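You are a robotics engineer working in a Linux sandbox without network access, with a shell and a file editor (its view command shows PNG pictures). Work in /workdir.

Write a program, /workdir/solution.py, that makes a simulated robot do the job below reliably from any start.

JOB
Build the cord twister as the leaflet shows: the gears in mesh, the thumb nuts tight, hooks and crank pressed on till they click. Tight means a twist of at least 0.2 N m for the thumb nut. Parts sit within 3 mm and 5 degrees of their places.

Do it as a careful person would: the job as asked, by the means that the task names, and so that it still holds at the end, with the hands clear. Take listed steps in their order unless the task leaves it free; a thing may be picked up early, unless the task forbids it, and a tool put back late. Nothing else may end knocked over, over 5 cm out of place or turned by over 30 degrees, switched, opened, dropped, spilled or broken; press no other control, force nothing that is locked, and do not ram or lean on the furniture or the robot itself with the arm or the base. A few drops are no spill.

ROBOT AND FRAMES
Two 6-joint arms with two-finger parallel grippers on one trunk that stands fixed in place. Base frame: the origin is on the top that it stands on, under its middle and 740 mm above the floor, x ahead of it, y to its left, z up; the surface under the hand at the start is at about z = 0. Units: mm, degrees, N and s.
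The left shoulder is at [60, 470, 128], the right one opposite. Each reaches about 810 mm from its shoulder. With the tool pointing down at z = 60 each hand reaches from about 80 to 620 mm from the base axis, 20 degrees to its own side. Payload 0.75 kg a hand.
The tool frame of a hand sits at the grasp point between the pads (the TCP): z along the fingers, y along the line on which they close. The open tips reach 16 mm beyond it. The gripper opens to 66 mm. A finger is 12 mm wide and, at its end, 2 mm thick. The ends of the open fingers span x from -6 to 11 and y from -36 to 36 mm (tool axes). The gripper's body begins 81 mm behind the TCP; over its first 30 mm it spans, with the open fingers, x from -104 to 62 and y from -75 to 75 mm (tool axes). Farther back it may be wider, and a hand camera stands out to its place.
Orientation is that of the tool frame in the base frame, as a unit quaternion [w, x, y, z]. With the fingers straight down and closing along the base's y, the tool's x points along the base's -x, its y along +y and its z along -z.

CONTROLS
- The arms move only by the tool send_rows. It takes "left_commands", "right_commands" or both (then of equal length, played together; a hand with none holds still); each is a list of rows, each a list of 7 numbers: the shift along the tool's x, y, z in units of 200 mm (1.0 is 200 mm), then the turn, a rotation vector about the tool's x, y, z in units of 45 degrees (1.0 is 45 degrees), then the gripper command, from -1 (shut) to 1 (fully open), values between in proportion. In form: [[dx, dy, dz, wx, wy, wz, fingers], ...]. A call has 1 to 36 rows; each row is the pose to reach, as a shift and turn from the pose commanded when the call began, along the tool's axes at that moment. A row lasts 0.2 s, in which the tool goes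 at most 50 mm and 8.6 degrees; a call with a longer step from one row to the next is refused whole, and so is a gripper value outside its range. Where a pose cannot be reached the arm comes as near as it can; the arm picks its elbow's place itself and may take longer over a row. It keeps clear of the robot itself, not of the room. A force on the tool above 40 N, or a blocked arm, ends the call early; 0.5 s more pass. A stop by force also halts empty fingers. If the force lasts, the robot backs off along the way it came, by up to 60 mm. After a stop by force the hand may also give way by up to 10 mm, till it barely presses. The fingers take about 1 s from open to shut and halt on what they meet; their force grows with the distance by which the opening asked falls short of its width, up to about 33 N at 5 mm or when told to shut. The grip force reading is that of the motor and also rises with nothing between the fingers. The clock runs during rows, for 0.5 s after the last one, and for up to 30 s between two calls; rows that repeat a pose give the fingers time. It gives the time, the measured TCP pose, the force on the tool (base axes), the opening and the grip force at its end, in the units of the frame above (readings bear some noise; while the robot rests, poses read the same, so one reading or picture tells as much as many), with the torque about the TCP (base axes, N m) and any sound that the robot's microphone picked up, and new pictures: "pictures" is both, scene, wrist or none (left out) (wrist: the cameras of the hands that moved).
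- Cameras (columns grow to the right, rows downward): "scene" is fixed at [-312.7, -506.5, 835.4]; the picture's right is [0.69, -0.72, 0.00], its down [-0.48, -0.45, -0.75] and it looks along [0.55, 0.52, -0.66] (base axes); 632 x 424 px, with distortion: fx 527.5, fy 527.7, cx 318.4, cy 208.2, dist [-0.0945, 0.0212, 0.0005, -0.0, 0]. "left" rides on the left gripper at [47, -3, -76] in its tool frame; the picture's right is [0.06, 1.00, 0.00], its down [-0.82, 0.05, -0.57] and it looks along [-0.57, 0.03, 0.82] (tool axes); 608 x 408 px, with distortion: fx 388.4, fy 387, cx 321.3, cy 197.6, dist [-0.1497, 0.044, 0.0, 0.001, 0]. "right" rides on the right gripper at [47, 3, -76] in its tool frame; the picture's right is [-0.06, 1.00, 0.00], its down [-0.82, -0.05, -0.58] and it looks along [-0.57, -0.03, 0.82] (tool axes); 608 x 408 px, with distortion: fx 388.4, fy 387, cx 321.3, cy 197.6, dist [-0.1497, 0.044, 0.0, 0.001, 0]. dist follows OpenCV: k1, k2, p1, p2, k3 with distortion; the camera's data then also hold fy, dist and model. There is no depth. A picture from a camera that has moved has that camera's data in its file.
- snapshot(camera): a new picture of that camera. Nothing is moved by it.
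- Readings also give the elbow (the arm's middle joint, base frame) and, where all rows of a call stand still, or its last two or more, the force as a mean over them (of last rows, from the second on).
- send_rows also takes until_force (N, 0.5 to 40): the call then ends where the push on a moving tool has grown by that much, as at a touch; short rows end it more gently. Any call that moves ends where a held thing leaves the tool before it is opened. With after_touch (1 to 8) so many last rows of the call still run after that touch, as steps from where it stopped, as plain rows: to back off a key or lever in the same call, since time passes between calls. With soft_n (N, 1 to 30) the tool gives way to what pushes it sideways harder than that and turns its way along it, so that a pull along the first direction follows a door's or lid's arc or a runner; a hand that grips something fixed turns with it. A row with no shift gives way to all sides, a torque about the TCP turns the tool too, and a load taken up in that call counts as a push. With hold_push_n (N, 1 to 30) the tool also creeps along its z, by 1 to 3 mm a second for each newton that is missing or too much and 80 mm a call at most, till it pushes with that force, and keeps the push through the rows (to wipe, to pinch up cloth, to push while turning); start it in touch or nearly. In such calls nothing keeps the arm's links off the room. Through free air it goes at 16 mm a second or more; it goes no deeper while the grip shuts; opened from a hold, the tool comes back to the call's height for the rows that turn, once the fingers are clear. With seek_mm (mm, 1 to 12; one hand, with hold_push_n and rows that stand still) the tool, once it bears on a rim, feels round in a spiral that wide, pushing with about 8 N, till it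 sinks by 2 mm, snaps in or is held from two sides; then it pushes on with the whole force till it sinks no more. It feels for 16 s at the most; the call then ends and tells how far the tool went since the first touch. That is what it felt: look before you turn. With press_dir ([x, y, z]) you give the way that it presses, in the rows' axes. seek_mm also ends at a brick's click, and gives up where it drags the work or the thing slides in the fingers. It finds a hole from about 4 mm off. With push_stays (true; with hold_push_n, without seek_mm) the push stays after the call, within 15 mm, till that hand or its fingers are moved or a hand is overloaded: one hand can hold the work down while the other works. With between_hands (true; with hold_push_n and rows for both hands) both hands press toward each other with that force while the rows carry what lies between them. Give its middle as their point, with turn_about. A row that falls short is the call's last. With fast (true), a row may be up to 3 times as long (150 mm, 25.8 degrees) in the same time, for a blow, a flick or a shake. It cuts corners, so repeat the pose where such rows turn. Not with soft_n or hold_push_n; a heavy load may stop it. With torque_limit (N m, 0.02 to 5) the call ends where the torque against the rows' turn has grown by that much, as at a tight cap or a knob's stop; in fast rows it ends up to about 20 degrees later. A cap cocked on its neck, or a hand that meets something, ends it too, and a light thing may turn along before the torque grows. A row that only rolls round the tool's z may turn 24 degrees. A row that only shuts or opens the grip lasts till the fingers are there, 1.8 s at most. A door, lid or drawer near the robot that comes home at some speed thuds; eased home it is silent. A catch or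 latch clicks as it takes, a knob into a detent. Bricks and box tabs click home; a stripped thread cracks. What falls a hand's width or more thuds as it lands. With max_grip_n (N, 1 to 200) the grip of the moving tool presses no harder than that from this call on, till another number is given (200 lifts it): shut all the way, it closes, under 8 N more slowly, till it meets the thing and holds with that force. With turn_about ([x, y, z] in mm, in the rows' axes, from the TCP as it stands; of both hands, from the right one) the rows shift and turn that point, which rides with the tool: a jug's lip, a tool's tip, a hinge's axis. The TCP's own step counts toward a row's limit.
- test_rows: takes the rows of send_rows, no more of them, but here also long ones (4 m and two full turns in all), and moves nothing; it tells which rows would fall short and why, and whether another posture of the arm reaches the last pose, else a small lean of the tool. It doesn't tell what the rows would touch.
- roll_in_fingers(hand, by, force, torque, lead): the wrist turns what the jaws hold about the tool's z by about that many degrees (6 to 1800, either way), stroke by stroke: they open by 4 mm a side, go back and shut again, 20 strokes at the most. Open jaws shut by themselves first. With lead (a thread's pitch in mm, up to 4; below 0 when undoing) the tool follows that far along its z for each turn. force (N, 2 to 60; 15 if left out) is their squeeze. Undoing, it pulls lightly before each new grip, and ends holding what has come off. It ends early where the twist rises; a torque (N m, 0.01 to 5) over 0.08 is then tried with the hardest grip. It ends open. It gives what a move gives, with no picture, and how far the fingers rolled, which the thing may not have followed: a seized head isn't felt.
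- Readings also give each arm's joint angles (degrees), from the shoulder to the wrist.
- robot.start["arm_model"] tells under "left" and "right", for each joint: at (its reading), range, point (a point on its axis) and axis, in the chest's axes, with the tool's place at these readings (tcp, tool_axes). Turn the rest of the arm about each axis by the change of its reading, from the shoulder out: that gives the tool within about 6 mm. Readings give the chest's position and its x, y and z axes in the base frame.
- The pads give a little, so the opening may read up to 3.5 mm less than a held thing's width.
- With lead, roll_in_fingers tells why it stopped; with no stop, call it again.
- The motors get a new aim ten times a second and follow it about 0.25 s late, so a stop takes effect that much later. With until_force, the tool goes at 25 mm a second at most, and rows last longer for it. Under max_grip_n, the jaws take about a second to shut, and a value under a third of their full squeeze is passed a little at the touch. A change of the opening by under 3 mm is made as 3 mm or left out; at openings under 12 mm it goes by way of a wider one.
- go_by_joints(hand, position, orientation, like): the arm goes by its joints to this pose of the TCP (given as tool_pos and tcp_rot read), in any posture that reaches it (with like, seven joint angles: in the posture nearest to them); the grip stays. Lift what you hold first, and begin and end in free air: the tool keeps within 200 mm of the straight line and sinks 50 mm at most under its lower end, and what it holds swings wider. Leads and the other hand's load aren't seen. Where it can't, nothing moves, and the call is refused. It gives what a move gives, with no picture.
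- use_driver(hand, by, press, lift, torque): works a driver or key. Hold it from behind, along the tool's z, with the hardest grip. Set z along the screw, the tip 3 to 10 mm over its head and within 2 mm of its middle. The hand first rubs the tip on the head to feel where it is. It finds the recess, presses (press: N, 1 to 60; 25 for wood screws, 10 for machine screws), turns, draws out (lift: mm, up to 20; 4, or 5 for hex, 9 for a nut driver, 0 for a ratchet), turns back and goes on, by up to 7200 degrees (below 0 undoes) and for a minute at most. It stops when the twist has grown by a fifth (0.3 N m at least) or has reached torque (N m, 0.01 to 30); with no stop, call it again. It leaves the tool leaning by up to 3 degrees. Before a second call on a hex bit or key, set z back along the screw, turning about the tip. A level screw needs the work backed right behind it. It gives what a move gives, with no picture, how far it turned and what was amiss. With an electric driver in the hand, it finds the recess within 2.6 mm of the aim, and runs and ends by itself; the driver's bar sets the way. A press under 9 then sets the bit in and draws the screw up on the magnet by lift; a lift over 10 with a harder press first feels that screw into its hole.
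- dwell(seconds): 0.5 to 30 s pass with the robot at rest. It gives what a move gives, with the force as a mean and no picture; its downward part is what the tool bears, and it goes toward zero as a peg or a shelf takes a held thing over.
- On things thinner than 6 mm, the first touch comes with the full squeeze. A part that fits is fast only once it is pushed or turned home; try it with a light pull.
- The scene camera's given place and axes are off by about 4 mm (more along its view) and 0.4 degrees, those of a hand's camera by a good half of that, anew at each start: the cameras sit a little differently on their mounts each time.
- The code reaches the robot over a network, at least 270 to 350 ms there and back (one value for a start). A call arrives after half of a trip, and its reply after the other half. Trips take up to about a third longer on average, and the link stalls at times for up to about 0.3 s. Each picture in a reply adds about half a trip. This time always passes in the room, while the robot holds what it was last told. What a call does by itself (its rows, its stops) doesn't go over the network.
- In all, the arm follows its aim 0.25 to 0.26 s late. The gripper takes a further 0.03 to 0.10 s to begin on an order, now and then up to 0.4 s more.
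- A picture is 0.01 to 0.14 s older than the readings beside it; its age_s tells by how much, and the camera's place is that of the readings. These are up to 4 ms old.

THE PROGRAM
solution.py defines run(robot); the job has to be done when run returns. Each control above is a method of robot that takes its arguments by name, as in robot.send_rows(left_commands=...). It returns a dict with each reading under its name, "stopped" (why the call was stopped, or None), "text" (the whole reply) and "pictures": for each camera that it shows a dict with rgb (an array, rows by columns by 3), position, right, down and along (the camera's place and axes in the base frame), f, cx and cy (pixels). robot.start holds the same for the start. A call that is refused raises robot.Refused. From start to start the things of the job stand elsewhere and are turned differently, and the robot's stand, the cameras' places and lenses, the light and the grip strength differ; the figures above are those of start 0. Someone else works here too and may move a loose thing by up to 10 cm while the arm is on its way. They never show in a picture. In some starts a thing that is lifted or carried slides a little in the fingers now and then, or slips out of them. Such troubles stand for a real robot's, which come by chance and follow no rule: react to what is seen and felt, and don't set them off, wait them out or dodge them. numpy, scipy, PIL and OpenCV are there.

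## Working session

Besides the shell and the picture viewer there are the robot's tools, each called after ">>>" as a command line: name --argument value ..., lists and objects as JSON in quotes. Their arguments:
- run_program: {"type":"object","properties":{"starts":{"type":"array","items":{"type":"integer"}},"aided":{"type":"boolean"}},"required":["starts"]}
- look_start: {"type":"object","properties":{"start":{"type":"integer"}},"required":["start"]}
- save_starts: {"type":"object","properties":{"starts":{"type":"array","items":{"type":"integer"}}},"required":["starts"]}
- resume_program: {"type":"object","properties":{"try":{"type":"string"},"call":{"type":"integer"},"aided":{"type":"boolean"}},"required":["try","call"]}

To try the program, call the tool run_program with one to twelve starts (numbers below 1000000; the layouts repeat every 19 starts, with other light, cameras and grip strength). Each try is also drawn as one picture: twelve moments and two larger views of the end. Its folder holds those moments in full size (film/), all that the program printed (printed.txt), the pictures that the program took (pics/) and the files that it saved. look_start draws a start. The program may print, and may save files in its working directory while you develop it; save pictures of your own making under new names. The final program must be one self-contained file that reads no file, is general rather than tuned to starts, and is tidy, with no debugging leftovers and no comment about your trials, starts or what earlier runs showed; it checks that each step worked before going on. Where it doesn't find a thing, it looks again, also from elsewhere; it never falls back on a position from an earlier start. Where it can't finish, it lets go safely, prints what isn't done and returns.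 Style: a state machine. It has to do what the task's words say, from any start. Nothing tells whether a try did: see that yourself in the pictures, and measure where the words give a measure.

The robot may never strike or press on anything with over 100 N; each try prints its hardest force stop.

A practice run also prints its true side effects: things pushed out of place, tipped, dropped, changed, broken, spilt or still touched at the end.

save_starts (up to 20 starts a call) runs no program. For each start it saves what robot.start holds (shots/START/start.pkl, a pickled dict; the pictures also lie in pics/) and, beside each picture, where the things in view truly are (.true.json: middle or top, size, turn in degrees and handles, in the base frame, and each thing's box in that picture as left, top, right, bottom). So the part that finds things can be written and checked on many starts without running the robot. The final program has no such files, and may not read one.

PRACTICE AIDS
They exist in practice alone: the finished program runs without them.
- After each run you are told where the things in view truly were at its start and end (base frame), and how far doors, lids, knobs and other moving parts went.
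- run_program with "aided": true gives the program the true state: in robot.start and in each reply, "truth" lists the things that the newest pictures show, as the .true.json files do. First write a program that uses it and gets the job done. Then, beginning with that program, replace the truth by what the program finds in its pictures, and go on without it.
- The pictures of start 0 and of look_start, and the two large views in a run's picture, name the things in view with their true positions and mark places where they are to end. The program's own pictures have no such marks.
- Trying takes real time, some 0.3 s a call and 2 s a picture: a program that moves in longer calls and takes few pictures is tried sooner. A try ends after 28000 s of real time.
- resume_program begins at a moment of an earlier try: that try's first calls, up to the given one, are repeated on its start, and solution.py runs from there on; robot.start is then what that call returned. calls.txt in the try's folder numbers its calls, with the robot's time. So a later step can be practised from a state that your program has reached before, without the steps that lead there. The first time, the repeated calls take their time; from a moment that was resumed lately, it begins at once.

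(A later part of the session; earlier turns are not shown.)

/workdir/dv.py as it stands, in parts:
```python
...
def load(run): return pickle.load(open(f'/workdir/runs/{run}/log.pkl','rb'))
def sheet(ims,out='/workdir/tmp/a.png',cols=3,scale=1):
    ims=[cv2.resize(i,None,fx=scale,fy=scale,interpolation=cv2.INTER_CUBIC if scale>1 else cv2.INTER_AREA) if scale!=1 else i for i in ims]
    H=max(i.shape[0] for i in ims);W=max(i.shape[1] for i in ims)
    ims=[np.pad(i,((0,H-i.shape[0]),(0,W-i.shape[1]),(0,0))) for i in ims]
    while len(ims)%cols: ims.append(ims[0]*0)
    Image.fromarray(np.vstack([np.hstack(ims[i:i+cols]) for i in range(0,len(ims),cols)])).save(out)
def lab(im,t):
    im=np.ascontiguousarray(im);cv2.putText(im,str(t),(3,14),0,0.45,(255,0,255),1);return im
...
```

```bash
cd /workdir && ls -la . src dev runs tmp | head -100 && cat src/a_geometry.py
```

```text
.:
total 100
drwxr-xr-x 10 agent agent  4096 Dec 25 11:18 .
drwxr-xr-x 22 root  root   4096 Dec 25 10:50 ..
drwxr-xr-x  2 agent agent  4096 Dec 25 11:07 __pycache__
-rw-r--r--  1 agent agent   360 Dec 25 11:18 build.py
-rw-r--r--  1 agent agent 18680 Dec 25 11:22 core.py
drwxr-xr-x  2 agent agent  4096 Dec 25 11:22 dev
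-rw-r--r--  1 agent agent  4072 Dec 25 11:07 devlib.py
-rw-r--r--  1 agent agent  3462 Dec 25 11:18 dv.py
drwxr-xr-x  2 agent agent  4096 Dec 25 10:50 pics
drwxr-xr-x 13 agent agent  4096 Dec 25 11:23 runs
drwxr-xr-x 21 agent agent  4096 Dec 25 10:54 shots
-rw-r--r--  1 agent agent 22629 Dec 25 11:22 solution.py
drwxr-xr-x  2 agent agent  4096 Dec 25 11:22 src
drwxr-xr-x  3 agent agent  4096 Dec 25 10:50 start0
drwxr-xr-x  2 agent agent  4096 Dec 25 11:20 tmp
-rw-r--r--  1 agent agent  2368 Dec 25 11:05 vis0.py

dev:
total 16
drwxr-xr-x  2 agent agent 4096 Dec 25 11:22 .
drwxr-xr-x 10 agent agent 4096 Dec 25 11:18 ..
-rw-r--r--  1 agent agent  443 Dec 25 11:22 devhead.py
-rw-r--r--  1 agent agent 3503 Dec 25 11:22 exp1.py

runs:
total 52
drwxr-xr-x 13 agent agent 4096 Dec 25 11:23 .
drwxr-xr-x 10 agent agent 4096 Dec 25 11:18 ..
drwxr-xr-x  3 agent agent 4096 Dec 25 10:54 002_start1
drwxr-xr-x  4 agent agent 4096 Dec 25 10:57 003_start0
drwxr-xr-x  4 agent agent 4096 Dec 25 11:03 004_start0
drwxr-xr-x  4 agent agent 4096 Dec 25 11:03 004_start19
drwxr-xr-x  4 agent agent 4096 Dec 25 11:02 004_start38
drwxr-xr-x  4 agent agent 4096 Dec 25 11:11 005_start0
drwxr-xr-x  4 agent agent 4096 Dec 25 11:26 006_start10
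drwxr-xr-x  4 agent agent 4096 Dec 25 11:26 006_start14
drwxr-xr-x  4 agent agent 4096 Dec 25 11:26 006_start18
drwxr-xr-x  4 agent agent 4096 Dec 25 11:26 006_start3
drwxr-xr-x  4 agent agent 4096 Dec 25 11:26 006_start9

src:
total 28
drwxr-xr-x  2 agent agent  4096 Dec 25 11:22 .
drwxr-xr-x 10 agent agent  4096 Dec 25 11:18 ..
-rw-r--r--  1 agent agent  4038 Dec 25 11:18 a_geometry.py
-rw-r--r--  1 agent agent 11250 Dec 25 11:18 b_vision.py
-rw-r--r--  1 agent agent  3393 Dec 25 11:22 c_shapes.py

tmp:
total 88804
drwxr-xr-x  2 agent agent     4096 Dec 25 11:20 .
drwxr-xr-x 10 agent agent     4096 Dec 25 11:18 ..
-rw-r--r--  1 agent agent   997429 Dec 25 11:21 a.png
-rw-r--r--  1 agent agent   263184 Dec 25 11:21 b.png
-rw-r--r--  1 agent agent 82948622 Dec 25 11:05 ba.pkl
-rw-r--r--  1 agent agent     3982 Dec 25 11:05 ba.py
-rw-r--r--  1 agent agent      633 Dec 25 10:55 g.py
-rw-r--r--  1 agent agent      763 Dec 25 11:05 kin.py
-rw-r--r--  1 agent agent     1845 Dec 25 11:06 kin2.py
-rw-r--r--  1 agent agent     2497 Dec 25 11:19 parts.py
-rw-r--r--  1 agent agent     1988 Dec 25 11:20 parts2.py
-rw-r--r--  1 agent agent     1736 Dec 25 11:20 parts3.py
-rw-r--r--  1 agent agent  3288201 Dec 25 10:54 scenes0.png
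-rw-r--r--  1 agent agent  3387017 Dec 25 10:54 scenes1.png
-rw-r--r--  1 agent agent      643 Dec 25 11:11 sheet.py
import cv2
import numpy as np
from scipy.spatial.transform import Rotation

cv2.setNumThreads(1)

# ---------------------------------------------------------------------------
# Frames and arm kinematics (mm, degrees)
# ---------------------------------------------------------------------------

X, Y, Z = np.eye(3)
DOWN = np.diag([-1.0, 1.0, -1.0])
SHOULDER = {"left": np.array([60.0, 470.0, 128.0]), "right": np.array([60.0, -470.0, 128.0])}
UPPER_ARM, FOREARM, HAND = np.array([60.0, 0.0, 300.0]), 300.0, 200.0
JOINT_LOW = np.array([-170.0, -100.0, 16.0, -165.0, 18.0, -168.0])
JOINT_HIGH = np.array([170.0, 67.0, 174.0, 165.0, 122.0, 168.0])


def turn(vector):
    """Rotation matrix of a rotation vector in degrees."""
    return cv2.Rodrigues(np.radians(np.asarray(vector, float)))[0]


def turn_of(matrix):
    return np.degrees(Rotation.from_matrix(matrix[:3, :3]).as_rotvec())


def frame(place=(0, 0, 0), rotation=None):
    pose = np.eye(4)
    pose[:3, 3] = place
    if rotation is not None:
        pose[:3, :3] = rotation
    return pose


def flat(place, yaw=0.0):
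    return frame(place, turn(Z * yaw))


def inv(pose):
    return frame(-pose[:3, :3].T @ pose[:3, 3], pose[:3, :3].T)


def apply(pose, points):
    return np.asarray(points, float) @ pose[:3, :3].T + pose[:3, 3]


def shifted(pose, by):
    return frame(pose[:3, 3] + by, pose[:3, :3])


def nudged(pose, step):
    """The pose shifted by step[:3] and turned about its own origin by step[3:], in outer axes."""
    return frame(pose[:3, 3] + step[:3], turn(step[3:]) @ pose[:3, :3])


def step_between(old, new):
    return np.r_[new[:3, 3] - old[:3, 3], turn_of(new[:3, :3] @ old[:3, :3].T)]


def wrap(angle, period=360.0):
    return (angle + period / 2) % period - period / 2


def heading(vector):
    return np.degrees(np.arctan2(vector[1], vector[0]))


def towards(angle):
    return np.array([np.cos(np.radians(angle)), np.sin(np.radians(angle)), 0.0])


def norm(vector):
    return np.linalg.norm(vector, axis=-1)


def unit(vector):
    return vector / (norm(vector)[..., None] + 1e-12)


def tilt_of(pose):
    return np.degrees(np.arccos(np.clip(pose[2, 2], -1, 1)))


def hand_turn(yaw, pitch=0.0):
    """Fingers down with the camera looking towards yaw; a positive pitch lowers the camera's side."""
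    return turn(Z * yaw) @ turn(-Y * pitch) @ DOWN


def chain(side, joints):
    """Tool pose, and a point on each joint's axis with that axis."""
    waist = turn(Z * joints[0])
    upper = waist @ turn(Y * joints[1])
    fore = upper @ turn(Y * joints[2])
    roll = fore @ turn(Z * joints[3])
    tool = roll @ turn(Y * joints[4]) @ turn(Z * joints[5])
    elbow = SHOULDER[side] + upper @ UPPER_ARM
    wrist = elbow + fore[:, 2] * FOREARM
    points = np.array([SHOULDER[side], SHOULDER[side], elbow, wrist, wrist, wrist])
    axes = np.array([Z, waist[:, 1], waist[:, 1], fore[:, 2], roll[:, 1], tool[:, 2]])
    return frame(wrist + tool[:, 2] * HAND, tool), points, axes


def forward(side, joints):
    return chain(side, joints)[0]


def inverse(side, pose):
    """Elbow-up joint angles of a tool pose, or None where the arm is too short."""
    wrist = pose[:3, 3] - pose[:3, 2] * HAND - SHOULDER[side]
    span, upper = norm(wrist), norm(UPPER_ARM)
    if not 30 < span < upper + FOREARM - 0.5:
        return None
    slope = np.degrees(np.arctan2(norm(wrist[:2]), wrist[2]))
    rise = np.degrees(np.arccos((upper ** 2 + span ** 2 - FOREARM ** 2) / (2 * upper * span)))
    drop = np.degrees(np.arccos((FOREARM ** 2 + span ** 2 - upper ** 2) / (2 * FOREARM * span)))
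    shoulder = slope - rise - np.degrees(np.arctan2(UPPER_ARM[0], UPPER_ARM[2]))
    rest = (turn(Z * heading(wrist)) @ turn(Y * (slope + drop))).T @ pose[:3, :3]
    return np.array([heading(wrist), shoulder, slope + drop - shoulder, heading(rest[:, 2]), tilt_of(rest),
                     heading([-rest[2, 0], rest[2, 1]])])


def within_limits(joints):
    return joints is not None and bool(np.all((joints > JOINT_LOW) & (joints < JOINT_HIGH)))
```

```bash
cd /workdir && cat src/b_vision.py src/c_shapes.py
```

```text
# ---------------------------------------------------------------------------
# Pictures, and fitting the outline of a known shape to them
# ---------------------------------------------------------------------------


class View:
    """One picture with its lens and the pose of its camera."""

    def __init__(self, picture, camera, fingers=()):
        self.image = cv2.GaussianBlur(picture["rgb"].astype(np.float32), (0, 0), 0.6)
        self.focal = np.array([picture["f"], picture.get("fy", picture["f"])], float)
        self.centre = np.array([picture["cx"], picture["cy"]], float)
        self.dist = np.array(picture.get("dist", np.zeros(5)), float)
        self.camera = camera
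        self.hidden = np.zeros(self.image.shape[:2], np.uint8)
        for corners in fingers:
            cv2.fillConvexPoly(self.hidden, cv2.convexHull(np.int32(self.pixels(corners))), 1)

    @property
    def eye(self):
        return self.camera[:3, 3]

    def pixels(self, points):
        seen = (np.asarray(points, float) - self.eye) @ self.camera[:3, :3]
        depth = np.maximum(seen[..., 2], 1.0)
        x, y = seen[..., 0] / depth, seen[..., 1] / depth
        k1, k2, p1, p2, k3 = self.dist
        r = np.minimum(x * x + y * y, 1.5)
        gain = 1 + r * (k1 + r * (k2 + r * k3))
        x, y = np.clip(x, -30, 30), np.clip(y, -30, 30)
        bent = [x * gain + 2 * p1 * x * y + p2 * (r + 2 * x * x), y * gain + p1 * (r + 2 * y * y) + 2 * p2 * x * y]
        return np.stack(bent, -1) * self.focal + self.centre

    def rays(self, pixels):
        pixels = np.asarray(pixels, float)
        lens = np.array([[self.focal[0], 0, self.centre[0]], [0, self.focal[1], self.centre[1]], [0, 0, 1]])
        plain = cv2.undistortPoints(pixels.reshape(-1, 1, 2), lens, self.dist)[:, 0]
        return (np.c_[plain, np.ones(len(plain))] @ self.camera[:3, :3].T).reshape(pixels.shape[:-1] + (3,))

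    def at_height(self, pixels, z):
        ray = self.rays(pixels)
        return self.eye + ray * (z - self.eye[2]) / np.minimum(ray[..., 2:], -1e-3)

    def inside(self, pixels, margin=2):
        rows, columns = self.hidden.shape
        u, v = pixels[..., 0], pixels[..., 1]
        return (u > margin) & (u < columns - 1 - margin) & (v > margin) & (v < rows - 1 - margin)

    def lookup(self, table, pixels):
        rows, columns = self.hidden.shape
        return table[np.clip(np.round(pixels[..., 1]).astype(int), 0, rows - 1),
                     np.clip(np.round(pixels[..., 0]).astype(int), 0, columns - 1)]

    def clear(self, pixels):
        return self.inside(pixels) & (self.lookup(self.hidden, pixels) == 0)

    def colours(self, pixels, image=None):
        grid = np.float32(pixels if pixels.ndim == 3 else pixels[None])
        found = cv2.remap(self.image if image is None else image, grid[..., 0], grid[..., 1], cv2.INTER_LINEAR,
                          borderMode=cv2.BORDER_REPLICATE)
        return found if pixels.ndim == 3 else found[0]


def level(colour):
    return (colour[..., 0] + colour[..., 1] + colour[..., 2]) / 3 + 20


def yellowness(colour):
    return ((colour[..., 0] + colour[..., 1]) / 2 - colour[..., 2]) / level(colour)


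def redness(colour):
    return (colour[..., 0] - colour[..., 1]) / level(colour)


def greenness(colour):
    return (colour[..., 1] - colour[..., 0]) / level(colour)


def blueness(colour):
    return (colour[..., 2] - colour[..., 0]) / level(colour)


def lightness(colour):
    return np.log(level(colour))


def darkness(colour):
    return -lightness(colour)


# For each paint: what falls when its outline is crossed outwards (None: any change), and by how much at least.
PAINTS = {"green": (greenness, 0.07), "yellow": (yellowness, 0.12), "red": (redness, 0.12),
          "black": (darkness, 0.16), "white": (None, 0.035), "steel": (None, 0.05), "glass": (blueness, 0.035),
          "wood": (yellowness, 0.08), "finger": (darkness, 0.25)}


class Solid:
    """A convex piece of a thing. Its outline is measured in pictures if it has a paint."""

    def __init__(self, corners, paint=None, weight=1.0, hides=True):
        self.corners, self.paint, self.weight, self.hides = np.asarray(corners, float), paint, weight, hides

    def moved(self, pose, weight=1.0):
        return Solid(apply(pose, self.corners), self.paint, self.weight * weight, self.hides)


def ring(radius, z, count=32, at=(0, 0)):
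    angle = np.arange(count) * 2 * np.pi / count
    return np.c_[at[0] + radius * np.cos(angle), at[1] + radius * np.sin(angle), np.full(count, float(z))]


def drum(paint, *rings, at=(0, 0), **options):
    """A round convex piece through rings of (radius, height)."""
    return Solid(np.vstack([ring(radius, z, at=at) for radius, z in rings]), paint, **options)


def block(paint, xs, ys, zs, **options):
    return Solid([(x, y, z) for x in xs for y in ys for z in zs], paint, **options)


def outline(view, solids, pose, others=(), spacing=3.0):
    """Points on the visible outline of a thing: place in its frame, outward direction in the picture, paint, weight."""
    placed = [solid.moved(pose) for solid in solids] + list(others)
    hulls = []
    tops = np.full(view.hidden.shape, -1e3, np.float32)
    paints = np.full(view.hidden.shape, -1, np.int8)
    names = list(PAINTS)
    for solid in placed:
        pixels = view.pixels(solid.corners)
        order = cv2.convexHull(np.float32(pixels), returnPoints=False)[:, 0]
        hulls.append((order, pixels[order]))
    for index in np.argsort([solid.corners[:, 2].max() for solid in placed]):
        solid = placed[index]
        if solid.hides:
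            polygon = np.int32(np.round(np.clip(hulls[index][1], -3000, 3000) * 16))
            cv2.fillConvexPoly(tops, polygon, float(solid.corners[:, 2].max()), shift=4)
            cv2.fillConvexPoly(paints, polygon, names.index(solid.paint) if solid.paint else 99, shift=4)
    found = []
    for solid, (order, polygon) in zip(solids, hulls):
        if not solid.paint or not solid.weight:
            continue
        ends = solid.corners[np.r_[order, order[0]]]
        run = np.r_[0, np.cumsum(norm(np.roll(polygon, -1, 0) - polygon))]
        marks = np.arange(spacing / 2, run[-1], max(spacing, run[-1] / 260))
        edge = np.searchsorted(run, marks, "right") - 1
        share = (marks - run[edge]) / (run[edge + 1] - run[edge])
        along = ends[edge + 1] - ends[edge]
        found.append(np.c_[ends[edge] + along * share[:, None], unit(along),
                           np.tile([names.index(solid.paint), solid.weight, solid.hides], (len(edge), 1))])
    found = np.vstack(found)
    points = apply(pose, found[:, :3])
    pixels = view.pixels(points)
    along = unit(view.pixels(points + 0.05 * found[:, 3:6] @ pose[:3, :3].T) - pixels)
    normals = np.c_[along[:, 1], -along[:, 0]]
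    outer, inner = pixels + 2.0 * normals, pixels - 1.5 * normals
    keep = view.clear(pixels + 3 * normals) & view.clear(pixels - 3 * normals)
    keep &= (view.lookup(tops, outer) < points[:, 2] + 0.5) & (view.lookup(paints, outer) != found[:, 6])
    keep &= np.where(found[:, 8] > 0, view.lookup(paints, inner) == found[:, 6],
                     view.lookup(tops, inner) < points[:, 2] + 0.5)
    return found[keep, :3], normals[keep], found[keep, 6].astype(int), found[keep, 7]


def find_edges(view, pixels, normals, paints, reach):
    """Offset of the best edge along each normal, and whether there is one."""
    steps = np.arange(-reach - 3, reach + 3.01, 0.5)
    lines = pixels[:, None] + normals[:, None] * steps[None, :, None]
    colours = view.colours(lines)
    fall = np.zeros((len(pixels), len(steps) - 12))
    for index, (measure, least) in enumerate(PAINTS.values()):
        mine = paints == index
        if not mine.any():
            continue
        before, after = colours[mine, 3:-9], colours[mine, 9:-3]
        if measure is None:
            fall[mine] = norm(before - after) / (0.87 * (level(before) + level(after))) / least
        else:
            fall[mine] = (measure(before) - measure(after)) / least
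    fall *= view.clear(lines[:, 3:-9]) & view.clear(lines[:, 9:-3])
    best = (fall * (1 - 0.4 * (steps[6:-6] / reach) ** 2)).argmax(1)
    rows = np.arange(len(pixels))
    window = colours[rows[:, None], best[:, None] + np.arange(13)]
    change = window[:, 1:4].mean(1) - window[:, 9:12].mean(1)
    slope = np.maximum((-np.diff(window, axis=1) * change[:, None]).sum(-1), 0) ** 2
    slope *= np.exp(-0.5 * ((np.arange(12) - 5.5) / 5) ** 2)
    fine = (slope * (np.arange(12) - 5.5) / 2).sum(1) / (slope.sum(1) + 1e-9)
    return steps[best + 6] + fine, fall[rows, best] > 1


class Fit:
    """The pose of a thing that best explains the edges in some views.

    spread is the doubt about the guess, as six figures (shift and turn) or as a covariance, in the axes and about
    the origin of the guess. support is the share of the expected outline that lies on an edge.
    """

    def __init__(self, views, solids, guess, spread, reaches=(10, 6, 3, 2), others=()):
        spread = np.asarray(spread, float)
        prior = np.diag(1 / spread ** 2) if spread.ndim == 1 else np.linalg.inv(spread)
        self.pose, self.step, self.support, self.count = guess, np.zeros(6), 0.0, 0
        self.evidence, self.doubt = np.zeros((6, 6)), np.linalg.inv(prior)
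        for reach in reaches:
            edges, expected = [], 0.0
            for view in views:
                points, normals, paints, weights = outline(view, solids, self.pose, others)
                if len(points):
                    pixels = view.pixels(apply(self.pose, points))
                    offsets, good = find_edges(view, pixels, normals, paints, reach)
                    found = pixels + normals * offsets[:, None]
                    edges.append((view, points[good], normals[good], found[good], weights[good]))
                    expected += weights.sum()
            if sum(len(edge[1]) for edge in edges) < 6:
                self.support, self.count = 0.0, 0
                return
            weights = np.concatenate([edge[4] for edge in edges])
            for attempt in range(4):
                misses = self._misses(edges, guess, self.step)
                if attempt == 0:
                    slopes = np.array([self._misses(edges, guess, self.step + 0.01 * axis) - misses
                                       for axis in np.eye(6)]).T / 0.01
                trust = weights / (1 + (misses / max(0.6, reach / (2 + attempt))) ** 2) ** 2
                self.evidence = slopes.T @ (slopes * trust[:, None])
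                self.step -= np.linalg.solve(self.evidence + prior, slopes.T @ (trust * misses) + prior @ self.step)
            self.pose = guess @ frame(self.step[:3], turn(self.step[3:]))
            near = abs(self._misses(edges, guess, self.step)) < 1.0
            self.support, self.count = weights[near].sum() / expected, int(near.sum())
        self.doubt = np.linalg.inv(self.evidence + prior)

    @staticmethod
    def _misses(edges, guess, step):
        pose = guess @ frame(step[:3], turn(step[3:]))
        return np.concatenate([((view.pixels(apply(pose, points)) - found) * normals).sum(1)
                               for view, points, normals, found, _ in edges])


# ---------------------------------------------------------------------------
# Shapes of the kit and of the hand. A part's origin is the middle of its bore's mouth, z runs up the bore.
# ---------------------------------------------------------------------------

PLATE_TOP, WASHER_TOP, PIN_TOP, POST_TOP = 11.0, 13.0, 23.0, 57.3
COVER_FOOT, COVER_TOP, SHAFT_SHOULDER, SHAFT_TOP = 36.0, 41.0, 45.0, 55.0
MIDDLE_PIN, CRANK_PIN = np.array([25.0, 0.0]), np.array([-35.3, 0.0])
SMALL_PINS = [MIDDLE_PIN + 45.3 * towards(angle)[:2] for angle in (0, 120, -120)]
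POSTS = [np.array([-87.7, 0.0]), np.array([57.7, 51.9]), np.array([57.7, -51.9])]
PAD_X, TIP_Z = 2.8, 16.2


def gear(paint, teeth, root, tip, hub, shaft):
    middle = (root + tip) / 2
    tooth = [(radius, side * width, z) for radius, width in ((root - 0.5, 1.8), (middle, 1.6), (tip, 0.7))
             for side in (-1, 1) for z in (0.2, 6.4)] + [(root - 0.5, 0, 7.8), (tip - 0.6, 0, 7.6)]
    solids = [Solid(apply(flat((0, 0, 0), k * 360 / teeth), tooth), paint) for k in range(teeth)]
    solids.append(drum(paint, (root, 0.2), (root, 7.6)))
    solids.append(drum("steel" if paint == "white" else paint, (hub, 8), (hub, 21), (hub - 0.8, 21.8)))
    if shaft:
        solids.append(drum("steel", (4.7, 22), (4.7, 31.5), weight=0.4))
        solids.append(drum("steel", (3.5, 32), (3.5, 40.3), (2.2, 42)))
    return solids


def bore(paint, radius, at, low, high):
    """A hole through a thing: its outline is measured from the inside."""
    return drum(paint, (radius, (low + high) / 2), at=at, hides=False)


SHAPES = {
    "middle gear": gear("white", 24, 27.1, 32.0, 11.9, False),
    "crank gear": gear("red", 24, 27.1, 32.0, 11.9, True),
    "small gear": gear("yellow", 12, 12.0, 17.0, 9.9, True),
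    "sleeve": [drum("black", (8, 0.2), (8, 24.8))],
    "nut": [drum("yellow", (12.8, 2.2), (12.8, 13))],
    "hook": [drum("steel", (8, 0), (8, 15.3), (5.1, 18.3))],
    "crank": [drum("black", (9, 0), (9, 17.2)), block("black", (-8.6, 37.3), (-6.5, 6.5), (17.2, 22.2)),
              drum("red", (5.7, 22.2), (7.8, 24.3), (7.8, 44), (5.7, 46.1), at=(29.9, 0))],
    "cover": [block("glass", (-127, 63), (-66, 66), (0, 5), hides=False), drum("black", (9.9, 5), (9.9, 24), (9, 25))],
}
PLATE = Solid([(x * (104.7 - inset), y * (69.7 - inset), z) for x in (-1, 1) for y in (-1, 1)
               for inset, z in ((0, 3.9), (0, PLATE_TOP - 1.4), (1.4, PLATE_TOP))], "green")
BASE = [PLATE]
for pin in [MIDDLE_PIN, CRANK_PIN, *SMALL_PINS]:
    BASE.append(drum("yellow", (8, PLATE_TOP), (8, WASHER_TOP), at=pin))
    BASE.append(drum("steel", (2.8, WASHER_TOP), (2.8, PIN_TOP - 1), (1.8, PIN_TOP), at=pin, weight=0.3))
for post in POSTS:
    BASE.append(drum(None, (3, PLATE_TOP), (3, 43), at=post))
    BASE.append(drum("steel", (3, 43), (3, POST_TOP - 1.2), (2, POST_TOP - 0.2), at=post, weight=0.5))

FINGER = np.array([(-1.9, 0, TIP_Z), (8.1, 0, TIP_Z), (8.1, 1.75, TIP_Z), (-16, 2.35, -41.3), (20.1, 25, -41.3),
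                   (-16, 25, -41.3)])
FINGER_SHADOW = np.array([(-2.6, -0.6, TIP_Z + 0.5), (8.8, -0.6, TIP_Z + 0.5), (8.8, 2.6, TIP_Z + 0.5),
                          (-24, 2.6, -70), (21.5, 26, -41.3), (24, 34, -55), (-24, 70, -70), (4, 70, -25)])


def pair(points, gap):
    """The same points on both fingers, in the tool frame."""
    one = points + (0, gap / 2, 0)
    return [one, one * (1, -1, 1)]
```

```bash
cd /workdir && cat dv.py build.py dev/devhead.py dev/exp1.py
```

```text
import sys,pickle,json,glob,time
sys.path.insert(0,'/workdir')
from core import *
import core
from PIL import Image
np.set_printoptions(suppress=True,linewidth=200,precision=2)
def given(p):
    R=np.array([p['right'],p['down'],p['along']]).T;u,_,v=np.linalg.svd(R);return frame(p['position'],u@v)
def tool(o,h):
    q=o[h+'_tcp_rot'];return frame(o[h+'_tool_pos'],Rotation.from_quat([*q[1:],q[0]]).as_matrix())
def load(run): return pickle.load(open(f'/workdir/runs/{run}/log.pkl','rb'))
def sheet(ims,out='/workdir/tmp/a.png',cols=3,scale=1):
    ims=[cv2.resize(i,None,fx=scale,fy=scale,interpolation=cv2.INTER_CUBIC if scale>1 else cv2.INTER_AREA) if scale!=1 else i for i in ims]
    H=max(i.shape[0] for i in ims);W=max(i.shape[1] for i in ims)
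    ims=[np.pad(i,((0,H-i.shape[0]),(0,W-i.shape[1]),(0,0))) for i in ims]
    while len(ims)%cols: ims.append(ims[0]*0)
    Image.fromarray(np.vstack([np.hstack(ims[i:i+cols]) for i in range(0,len(ims),cols)])).save(out)
def lab(im,t):
    im=np.ascontiguousarray(im);cv2.putText(im,str(t),(3,14),0,0.45,(255,0,255),1);return im
def overlay(v,solids,pose,others=(),crop=None,scale=2,text='',gain=1):
    im=np.clip(v.image*gain,0,255).astype(np.uint8);im=cv2.resize(im,None,fx=scale,fy=scale,interpolation=cv2.INTER_CUBIC if scale>1 else cv2.INTER_AREA)
    P,n,pa,w=outline(v,solids,pose,others);uv=v.pixels(apply(pose,P))
    for u in uv: cv2.circle(im,tuple(np.int32(((u+0.5)*scale-0.5)*16)),8,(0,255,255),-1,cv2.LINE_AA,4)
    if crop:
        c=v.pixels(apply(pose,np.vstack([s.corners for s in solids])));c=(c.min(0)+c.max(0))/2*scale;k=int(crop*scale/2)
        im=np.pad(im,((k,k),(k,k),(0,0)));c=np.clip(np.int32(c),0,[im.shape[1]-2*k,im.shape[0]-2*k]);im=im[c[1]:c[1]+2*k,c[0]:c[0]+2*k]
    return lab(im[::-1,::-1].copy(),text)
from scipy.spatial import cKDTree
def shapefit(items,build,g,gprior,reaches=(6,4,3,2,2),verbose=True):
    """items: [views, guess, spread, extra]; build(g,extra)->solids"""
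    g=np.array(g,float);g0=g.copy();gp=np.array(gprior,float);poses=[it[1] for it in items]
    for k,reach in enumerate(reaches):
        S=np.diag(1/gp**2);b=(g-g0)/gp**2;rs=[];fits=[]
        for it in items:
            f=Fit(it[0],build(g,it[3]),it[1],it[2],reaches=(20,12,8,5,3,2) if len(it)<5 else it[4]);fits.append(f)
            A=[];B=[];r=[]
            for v in it[0]:
                P,n,pa,w=outline(v,build(g,it[3]),f.pose);uv=v.pixels(apply(f.pose,P));off,ok=find_edges(v,uv,n,pa,reach);P,n,uv,off=P[ok],n[ok],uv[ok],off[ok]
                A.append(np.array([((v.pixels(apply(f.pose@frame(e[:3],turn(e[3:])),P))-uv)*n).sum(1)/0.01 for e in np.eye(6)*0.01]).T);r.append(-off);Bs=[]
                for e in np.eye(len(g))*0.05:
                    P2,n2,_,_=outline(v,build(g+e,it[3]),f.pose);u2=v.pixels(apply(f.pose,P2));d,j=cKDTree(u2).query(uv)
                    Bs.append(np.where((d<1)&((n2[j]*n).sum(1)>0.97),((u2[j]-uv)*n).sum(1),0)/0.05)
                B.append(np.array(Bs).T)
            A,B,r=np.vstack(A),np.vstack(B),np.concatenate(r);w=1/(1+(r/max(reach/3,.6))**2);rs.append(r);A=A*w[:,None];B=B*w[:,None];r=r*w
            Pi=np.diag(1/np.array(it[2],float)**2);Hi=np.linalg.inv(A.T@A+Pi);S+=B.T@B-B.T@A@Hi@A.T@B;b+=B.T@r-B.T@A@Hi@(A.T@r+Pi@f.step)
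        g=g-np.linalg.solve(S,b)
    if verbose: print(g,'+-',np.sqrt(np.diag(np.linalg.inv(S))),'med',np.median(abs(np.concatenate(rs))).round(2),'support',np.array([f.support for f in fits]))
    return g,fits
import sys,glob
parts=sorted(glob.glob('/workdir/src/[a-z]_*.py'))
txt='\n'.join(open(p).read().rstrip('\n')+'\n' for p in parts)
open('/workdir/core.py','w').write(txt)
if len(sys.argv)>1:
    tail='' if sys.argv[1]=='final' else '\n\n'+open('/workdir/dev/devhead.py').read()+'\n'+open(sys.argv[1]).read()
    open('/workdir/solution.py','w').write(txt+tail)
import pickle as _pickle


class Rec:
    def __init__(s, r):
        s.r = r; s.start = r.start; s.log = [dict(name='start', args={}, o=r.start)]; s.Refused = r.Refused

    def __getattr__(s, n):
        def f(**k):
            o = getattr(s.r, n)(**k); s.log.append(dict(name=n, args=k, o=o)); return o
        return f

    def note(s, **k):
        s.log[-1].update(k)

    def save(s):
        _pickle.dump(s.log, open('log.pkl', 'wb'))
def tool(o,h):
    q=o[h+'_tcp_rot'];return frame(o[h+'_tool_pos'],Rotation.from_quat([*q[1:],q[0]]).as_matrix())
class A0:
    def __init__(s,robot,h):
        s.r=robot;s.h=h;s.aim=frame(tool(robot.start,h)[:3,3]+[0,0,4],DOWN)
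    def go(s,T,tag=None,pic=False):
        a0=inverse(s.h,s.aim);a1=inverse(s.h,T)
        if not within_limits(a1): print('skip',tag,T[:3,3].round(),a1);return
        n=int(max(1,np.ceil(norm(T[:3,3]-s.aim[:3,3])/35),np.ceil(abs(a1-a0)[[0,3,4,5]].sum()/7)))
        P=[frame(s.aim[:3,3]*(1-t)+T[:3,3]*t,forward(s.h,a0+(a1-a0)*t)[:3,:3]) for t in np.arange(1,n+1)/n];P[-1]=T;P.append(T)
        while P:
            c,P=P[:36],P[36:];rel=[inv(s.aim)@x for x in c]
            if max(norm(turn_of(r)) for r in rel)>170:
                k=next(i for i,r in enumerate(rel) if norm(turn_of(r))>170);P=c[k:]+P;c=c[:k];rel=rel[:k]
            o=s.r.send_rows(**{s.h+'_commands':[[*map(float,r[:3,3]/200),*map(float,turn_of(r)/45),1.] for r in rel]},**({'pictures':'wrist'} if pic and not P else {}))
            s.aim=c[-1];s.r.note(h=s.h,aim=s.aim,tag=tag if not P else None)
            if o['stopped']: print('stopped',tag,o['stopped']);s.aim=tool(o,s.h);return
        e=step_between(s.aim,tool(o,s.h))
        if norm(e[:3])>22: print('far',tag,T[:3,3].round(),e.round(1),o['text'][:200])
def aimat(target,dist,yaw,elev):
    R=hand_turn(yaw,elev-35);return frame(np.array(target,float)-R@[-0.57,0,0.82]*dist-R@[47,0,-76],R)
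def run(robot):
    robot=Rec(robot);L=A0(robot,'left');R=A0(robot,'right')
    truth={}
    def collect():
        for e in robot.log:
            for t in e['o'].get('truth',[]):
                k=(t['name'],round(t['centre'][0]/8),round(t['centre'][1]/8));truth[k]=t
    V=lambda x,y,yaw,z=190:frame((x,y,z),hand_turn(yaw))
    R.go(V(280,-400,0,210))
    for x,y,yaw in [(300,560,0),(300,380,0),(300,200,0),(300,40,0),(330,60,-170),(330,200,-170),(330,380,-170),(420,500,-90),(200,350,-90),(400,230,-90),(410,380,90),(230,300,90),(340,560,170)]: L.go(V(x,y,yaw),'survey',True)
    collect();B=np.array([t for t in truth.values() if t['name']=='twister base'][0]['centre'])*[1,1,0]+[0,0,10]
    for d,y,e in [(260,-40,30),(200,-50,35),(260,-10,10),(260,40,30),(250,90,20),(300,0,45),(400,-50,45),(450,-85,50),(450,-110,45),(300,-90,40),(260,-120,10),(260,-170,25),(240,-50,60),(240,-110,65)]:
        T=aimat(B,d,y,e)
        if T[2,3]>95: L.go(T,'base',True)
    L.go(V(300,300,0))
    for h,A in (('left',L),('right',R)):
        if h=='right':
            L.go(V(250,450,0))
            for x,y,yaw in [(300,-230,0),(300,-60,0),(330,-60,170),(330,-230,170),(170,-280,90),(440,-280,90)]: R.go(V(x,y,yaw),'survey',True)
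            for d,y,e in [(300,70,40),(330,70,50),(400,60,45),(450,90,50),(450,40,45),(380,30,40),(280,70,55),(380,110,50)]: R.go(aimat(B,d,y,e),'base',True)
        collect()
        for t in sorted(truth.values(),key=lambda t:t['centre'][1]):
            c=np.array(t['centre']);r=c-SHOULDER[h]
            if t['name'] not in ('middle gear','crank gear','small gear','spacer sleeve','thumb nut','cord hook','hand crank','cover plate'): continue
            if (c[1]>30)!=(h=='left') or norm(r[:2])<190 or norm(c[:2])<150: continue
            yaw=heading(r)
            if c[0]>420: yaw=-90 if h=='left' else 90
            z=140 if t['name']=='cover plate' else 100
            A.go(frame((*(c[:2]-towards(yaw)[:2]*50),z),hand_turn(yaw)),('part',t['name'],c),True)
        A.go(shifted(A.aim,[0,0,80]))
    robot.save()
```

View /workdir/start0/pics/000_scene.png

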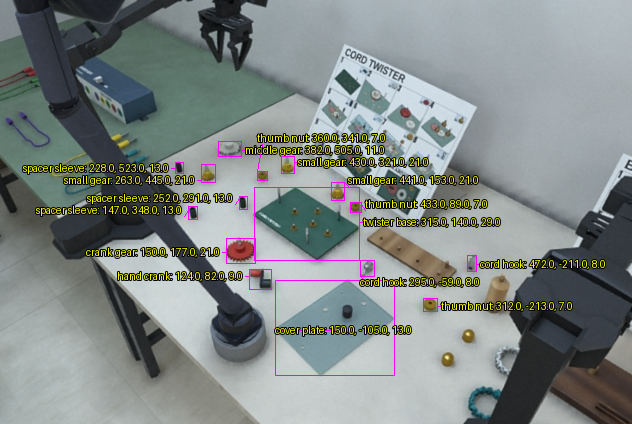

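```bash
cd /workdir && cat tmp/parts.py tmp/kin2.py && python3 - <<'E'
from dv import *
L=load('006_start3')
ims=[lab(e['o']['pictures'][e['h']]['rgb'][::-1,::-1].copy(),str(i)+' '+str(e['tag'] if isinstance(e['tag'],str) else e['tag'][1])) for i,e in enumerate(L) if e.get('tag') and e['o'].get('pictures')]
print(len(ims))
sheet(ims[:16],cols=4,scale=0.75)
sheet(ims[16:40],'/workdir/tmp/b.png',cols=5,scale=0.6)
print(L[5]['o'].keys()); print(L[5]['o']['text'])
print(L[5]['o']['truth'][:3])
E
```

```text
import sys; sys.path.insert(0,'/workdir')
from dv import *
log=load('005_start0')
def view(i):
    o=log[i]['o'];h=log[i]['h'];T=tool(o,h);p=o['pictures'][h];M=inv(T)@given(p);a=inverse(h,T)
    if h=='left': T=forward(h,a+[.74,-.07,.93,-2.79,-1.31,.93])@frame([3.5,1.15,-4.3],turn([.09,-.86,.93]))
    else: T=nudged(T,np.array([2,-4,2,1.3,1.1,0]))
    P=np.array([(-2,0,16.2),(7.9,0,16.2),(7.9,1.7,16.2),(-26,4,-75),(20.1,25,-41.3),(30,40,-70),(-26,60,-70)])+[0,33,0]
    return View(p,T@M,[apply(T,P),apply(T,P*[1,-1,1])])
def coarse(vs,solids,guess,rng=12,yaws=(0,),sp=(4,4,3,1,1,3)):
    best=None
    for dx in np.arange(-rng,rng+1,4):
        for dy in np.arange(-rng,rng+1,4):
            for y in yaws:
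                f=Fit(vs,solids,shifted(guess,[dx,dy,0])@flat((0,0,0),y),sp,(8,4,2))
                if best is None or f.support>best.support: best=f
    return best.pose
def teeth(paint,n,rr,rt,w0,w1,w2,h):
    P=np.array([(r,s*w/2,z) for r,w in ((rr-.5,w0),((rr+rt)/2,w1),(rt,w2)) for s in (-1,1) for z in (0,h)])
    return [Solid(apply(flat((0,0,0),k*360/n),P),paint) for k in range(n)]
def small(g,_):
    rr,w0,w1,w2,h,rh,hh,r1,h1,r2,c=g
    return teeth('yellow',12,rr,17,w0,w1,w2,h)+[drum('yellow',(rr,0),(rr,h)),drum('yellow',(rh,h),(rh,hh)),drum('steel',(r1,hh),(r1,h1)),drum('steel',(r2,h1),(r2,42-c),(r2-c,42))]
def big(paint):
  def f(g,_):
    rr,w0,w1,w2,h,rh,hh,r1,h1,r2,c=g
    s=teeth(paint,24,rr,32,w0,w1,w2,h)+[drum(paint,(rr,0),(rr,h)),drum(paint if paint=='red' else 'steel',(rh,h),(rh,hh))]
    return s+([drum('steel',(r1,hh),(r1,h1)),drum('steel',(r2,h1),(r2,42-c),(r2-c,42))] if paint=='red' else [])
  return f
if __name__=='__main__':
  ims=[]
  def run(name,build,g,gp,specs,yaws):
    items=[]
    for i,c in specs:
        v=view(i);items.append([[v],coarse([v],build(g,0),flat(c),8,yaws),[5,5,4,1,1,5],0,(6,4,3,2)])
    print(name);g,f=shapefit(items,build,g,gp,(4,3,3,2,2))
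    for it,x in zip(items,f): print('   ',x.pose[:3,3],turn_of(x.pose));ims.append(overlay(it[0][0],build(g,0),x.pose,crop=180,scale=2,gain=1.3))
  run('small',small,[12,3.5,3,1.5,8,10,22,4.25,32,3.5,1],[2]*11,[(16,(263,445,0)),(25,(263,445,0)),(34,(430,321,0)),(37,(430,321,0))],(0,10,20))
  run('crank',big('red'),[27,3.5,3,1.5,8,11,22,4.25,32,3.5,1],[2]*11,[(40,(150,177,0)),(46,(150,177,0)),(96,(150,177,0))],(0,5,10))
  run('middle',big('white'),[27,3.5,3,1.5,8,12,22,4.25,32,3.5,1],[2]*11,[(7,(382,505,0)),(10,(382,505,0)),(13,(382,505,0))],(0,5,10))
  sheet(ims,cols=5)
import sys; sys.path.insert(0,'/workdir')
from vis0 import *
V=pickle.load(open('tmp/ba.pkl','rb'))
def grav(h,a):
    p,R,P,A=fk(h,a,True);w=P[3];e=P[2]
    com=[(SH[h]+e)/2,(e+w)/2,w+R@[-15,0,80]];m=[.8,.7,.7];tau=np.zeros(6)
    for j in range(1,6):
        for k in range(3):
            if k>=min(j-1,2): tau[j]+=A[j]@np.cross(com[k]-P[j],[0,0,-9.81*m[k]])/1000
    return tau
for st in (0,19):
 for h in ('left',):
  vs=[v for v in V if v['st']==st and v['h']==h and v['i']<17]
  M=[qR(v['o'][h+'_tcp_rot']).T@v['R0'] for v in vs];t=[qR(v['o'][h+'_tcp_rot']).T@(v['cc0']-v['o'][h+'_tool_pos']) for v in vs]
  Mm=Rot.from_matrix(M).mean().as_matrix();tm=np.mean(t,0);D=[]
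  for v in vs:
    a=uq(h,v['o'][h+'_joint angles']);Rr=v['R0']@Mm.T;pr=v['cc0']-Rr@tm;ar=ik(h,pr,Rr,a);Rt=v['R']@Mm.T;pt=v['c']-Rt@tm
    D.append((ar,pr,Rr,pt,Rt,grav(h,ar)))
    if st==0: print(ar.round(0),pr.round(0),'dp',pt-pr,'dR',np.degrees(Rot.from_matrix(Rt@Rr.T).as_rotvec()),np.degrees(Rot.from_matrix(Rr.T@Rt).as_rotvec()))
  def run(name,n,f,prior):
    def res(x):
        o=[]
        for d in D:
            p,R=f(x,d);o+=[*(p-d[3]),*(np.degrees(Rot.from_matrix(R@d[4].T).as_rotvec())*3)]
        return np.r_[o,x/prior]
    r=least_squares(res,np.zeros(n));e=r.fun[:-n].reshape(-1,6);print(st,name,r.x,'rms',e.std(0)/[1,1,1,3,3,3])
  def mount(x,p,R): return p+R@x[:3],R@rv(x[3:6])
  run('off+mount',12,lambda x,d:mount(x,*fk(h,d[0]+x[6:12])),10)
  run('off+mount+sag',17,lambda x,d:mount(x,*fk(h,d[0]+x[6:12]+np.r_[0,x[12:17]]*d[5])),10)
  run('off+mount+sag+gain',23,lambda x,d:mount(x,*fk(h,d[0]+x[6:12]+np.r_[0,x[12:17]]*d[5]+x[17:23]*np.radians(d[0]-[-50,10,90,0,90,0]))),10)
  def f(x,d):
    p,R=mount(x,*fk(h,d[0]+x[6:12]+np.r_[0,x[12:17]]*d[5]));B=rv([x[17],x[18],0]);return SH[h]+B@(p-SH[h])+x[19:22],B@R
  run('off+mount+sag+base',22,f,10)
52
dict_keys(['stopped', 'text', 'time', 'left_tool_pos', 'left_tcp_rot', 'left_ft_force', 'left_torque', 'left_finger_gap', 'left_grip_force', 'left_joint angles', 'left_elbow', 'right_tool_pos', 'right_tcp_rot', 'right_ft_force', 'right_torque', 'right_finger_gap', 'right_grip_force', 'right_joint angles', 'right_elbow', "left joints allow a turn about the tool's z of", 'chest position', 'chest axes', 'truth', 'pictures'])
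time: 14.4
left_tool_pos: [301.6, 44.3, 183.3]
left_tcp_rot: [-0.005, 0.0, 1.0, 0.012]
left_ft_force: [-4.7, 9.9, -3.6]
left_torque: [-0.06, -0.04, -0.06]
left_finger_gap: 65.9
left_grip_force: 0.1
left_joint angles: [60.5, 28.5, 0.0, 57.8, -0.1, 95.3, 60.4]
left_elbow: [155.9, 299.9, 362.9]
right_tool_pos: [280.2, -401.8, 207.9]
right_tcp_rot: [-0.008, -0.005, 1.0, -0.004]
right_ft_force: [2.7, -0.2, -0.3]
right_torque: [-0.01, -0.03, 0.06]
right_finger_gap: 65.9
right_grip_force: 0.1
right_joint angles: [17.4, -23.5, 0.0, 117.2, -0.2, 87.3, 16.8]
right_elbow: [-2.1, -490.2, 427.2]
left joints allow a turn about the tool's z of: [230.0, -110.0]
chest position: [0.1, -0.1, 127.8]
chest axes: [[1.0, 0.0, 0.0], [0.0, 1.0, 0.0], [0.0, 0.0, 1.0]]
[{'name': 'twister base', 'centre': [272.0, 140.0, 29.0], 'size': [210.0, 140.0, 57.0], 'yaw': -85.0, 'tilt': 0, 'foot_top_z': [0.0, 58.0]}, {'name': 'middle gear', 'centre': [222.0, 508.0, 11.0], 'size': [64.0, 64.0, 22.0], 'yaw': -104.0, 'tilt': 0, 'foot_top_z': [0.0, 22.0]}, {'name': 'crank gear', 'centre': [211.0, 410.0, 21.0], 'size': [64.0, 64.0, 42.0], 'yaw': 64.0, 'tilt': 0, 'foot_top_z': [0.0, 42.0]}]
```

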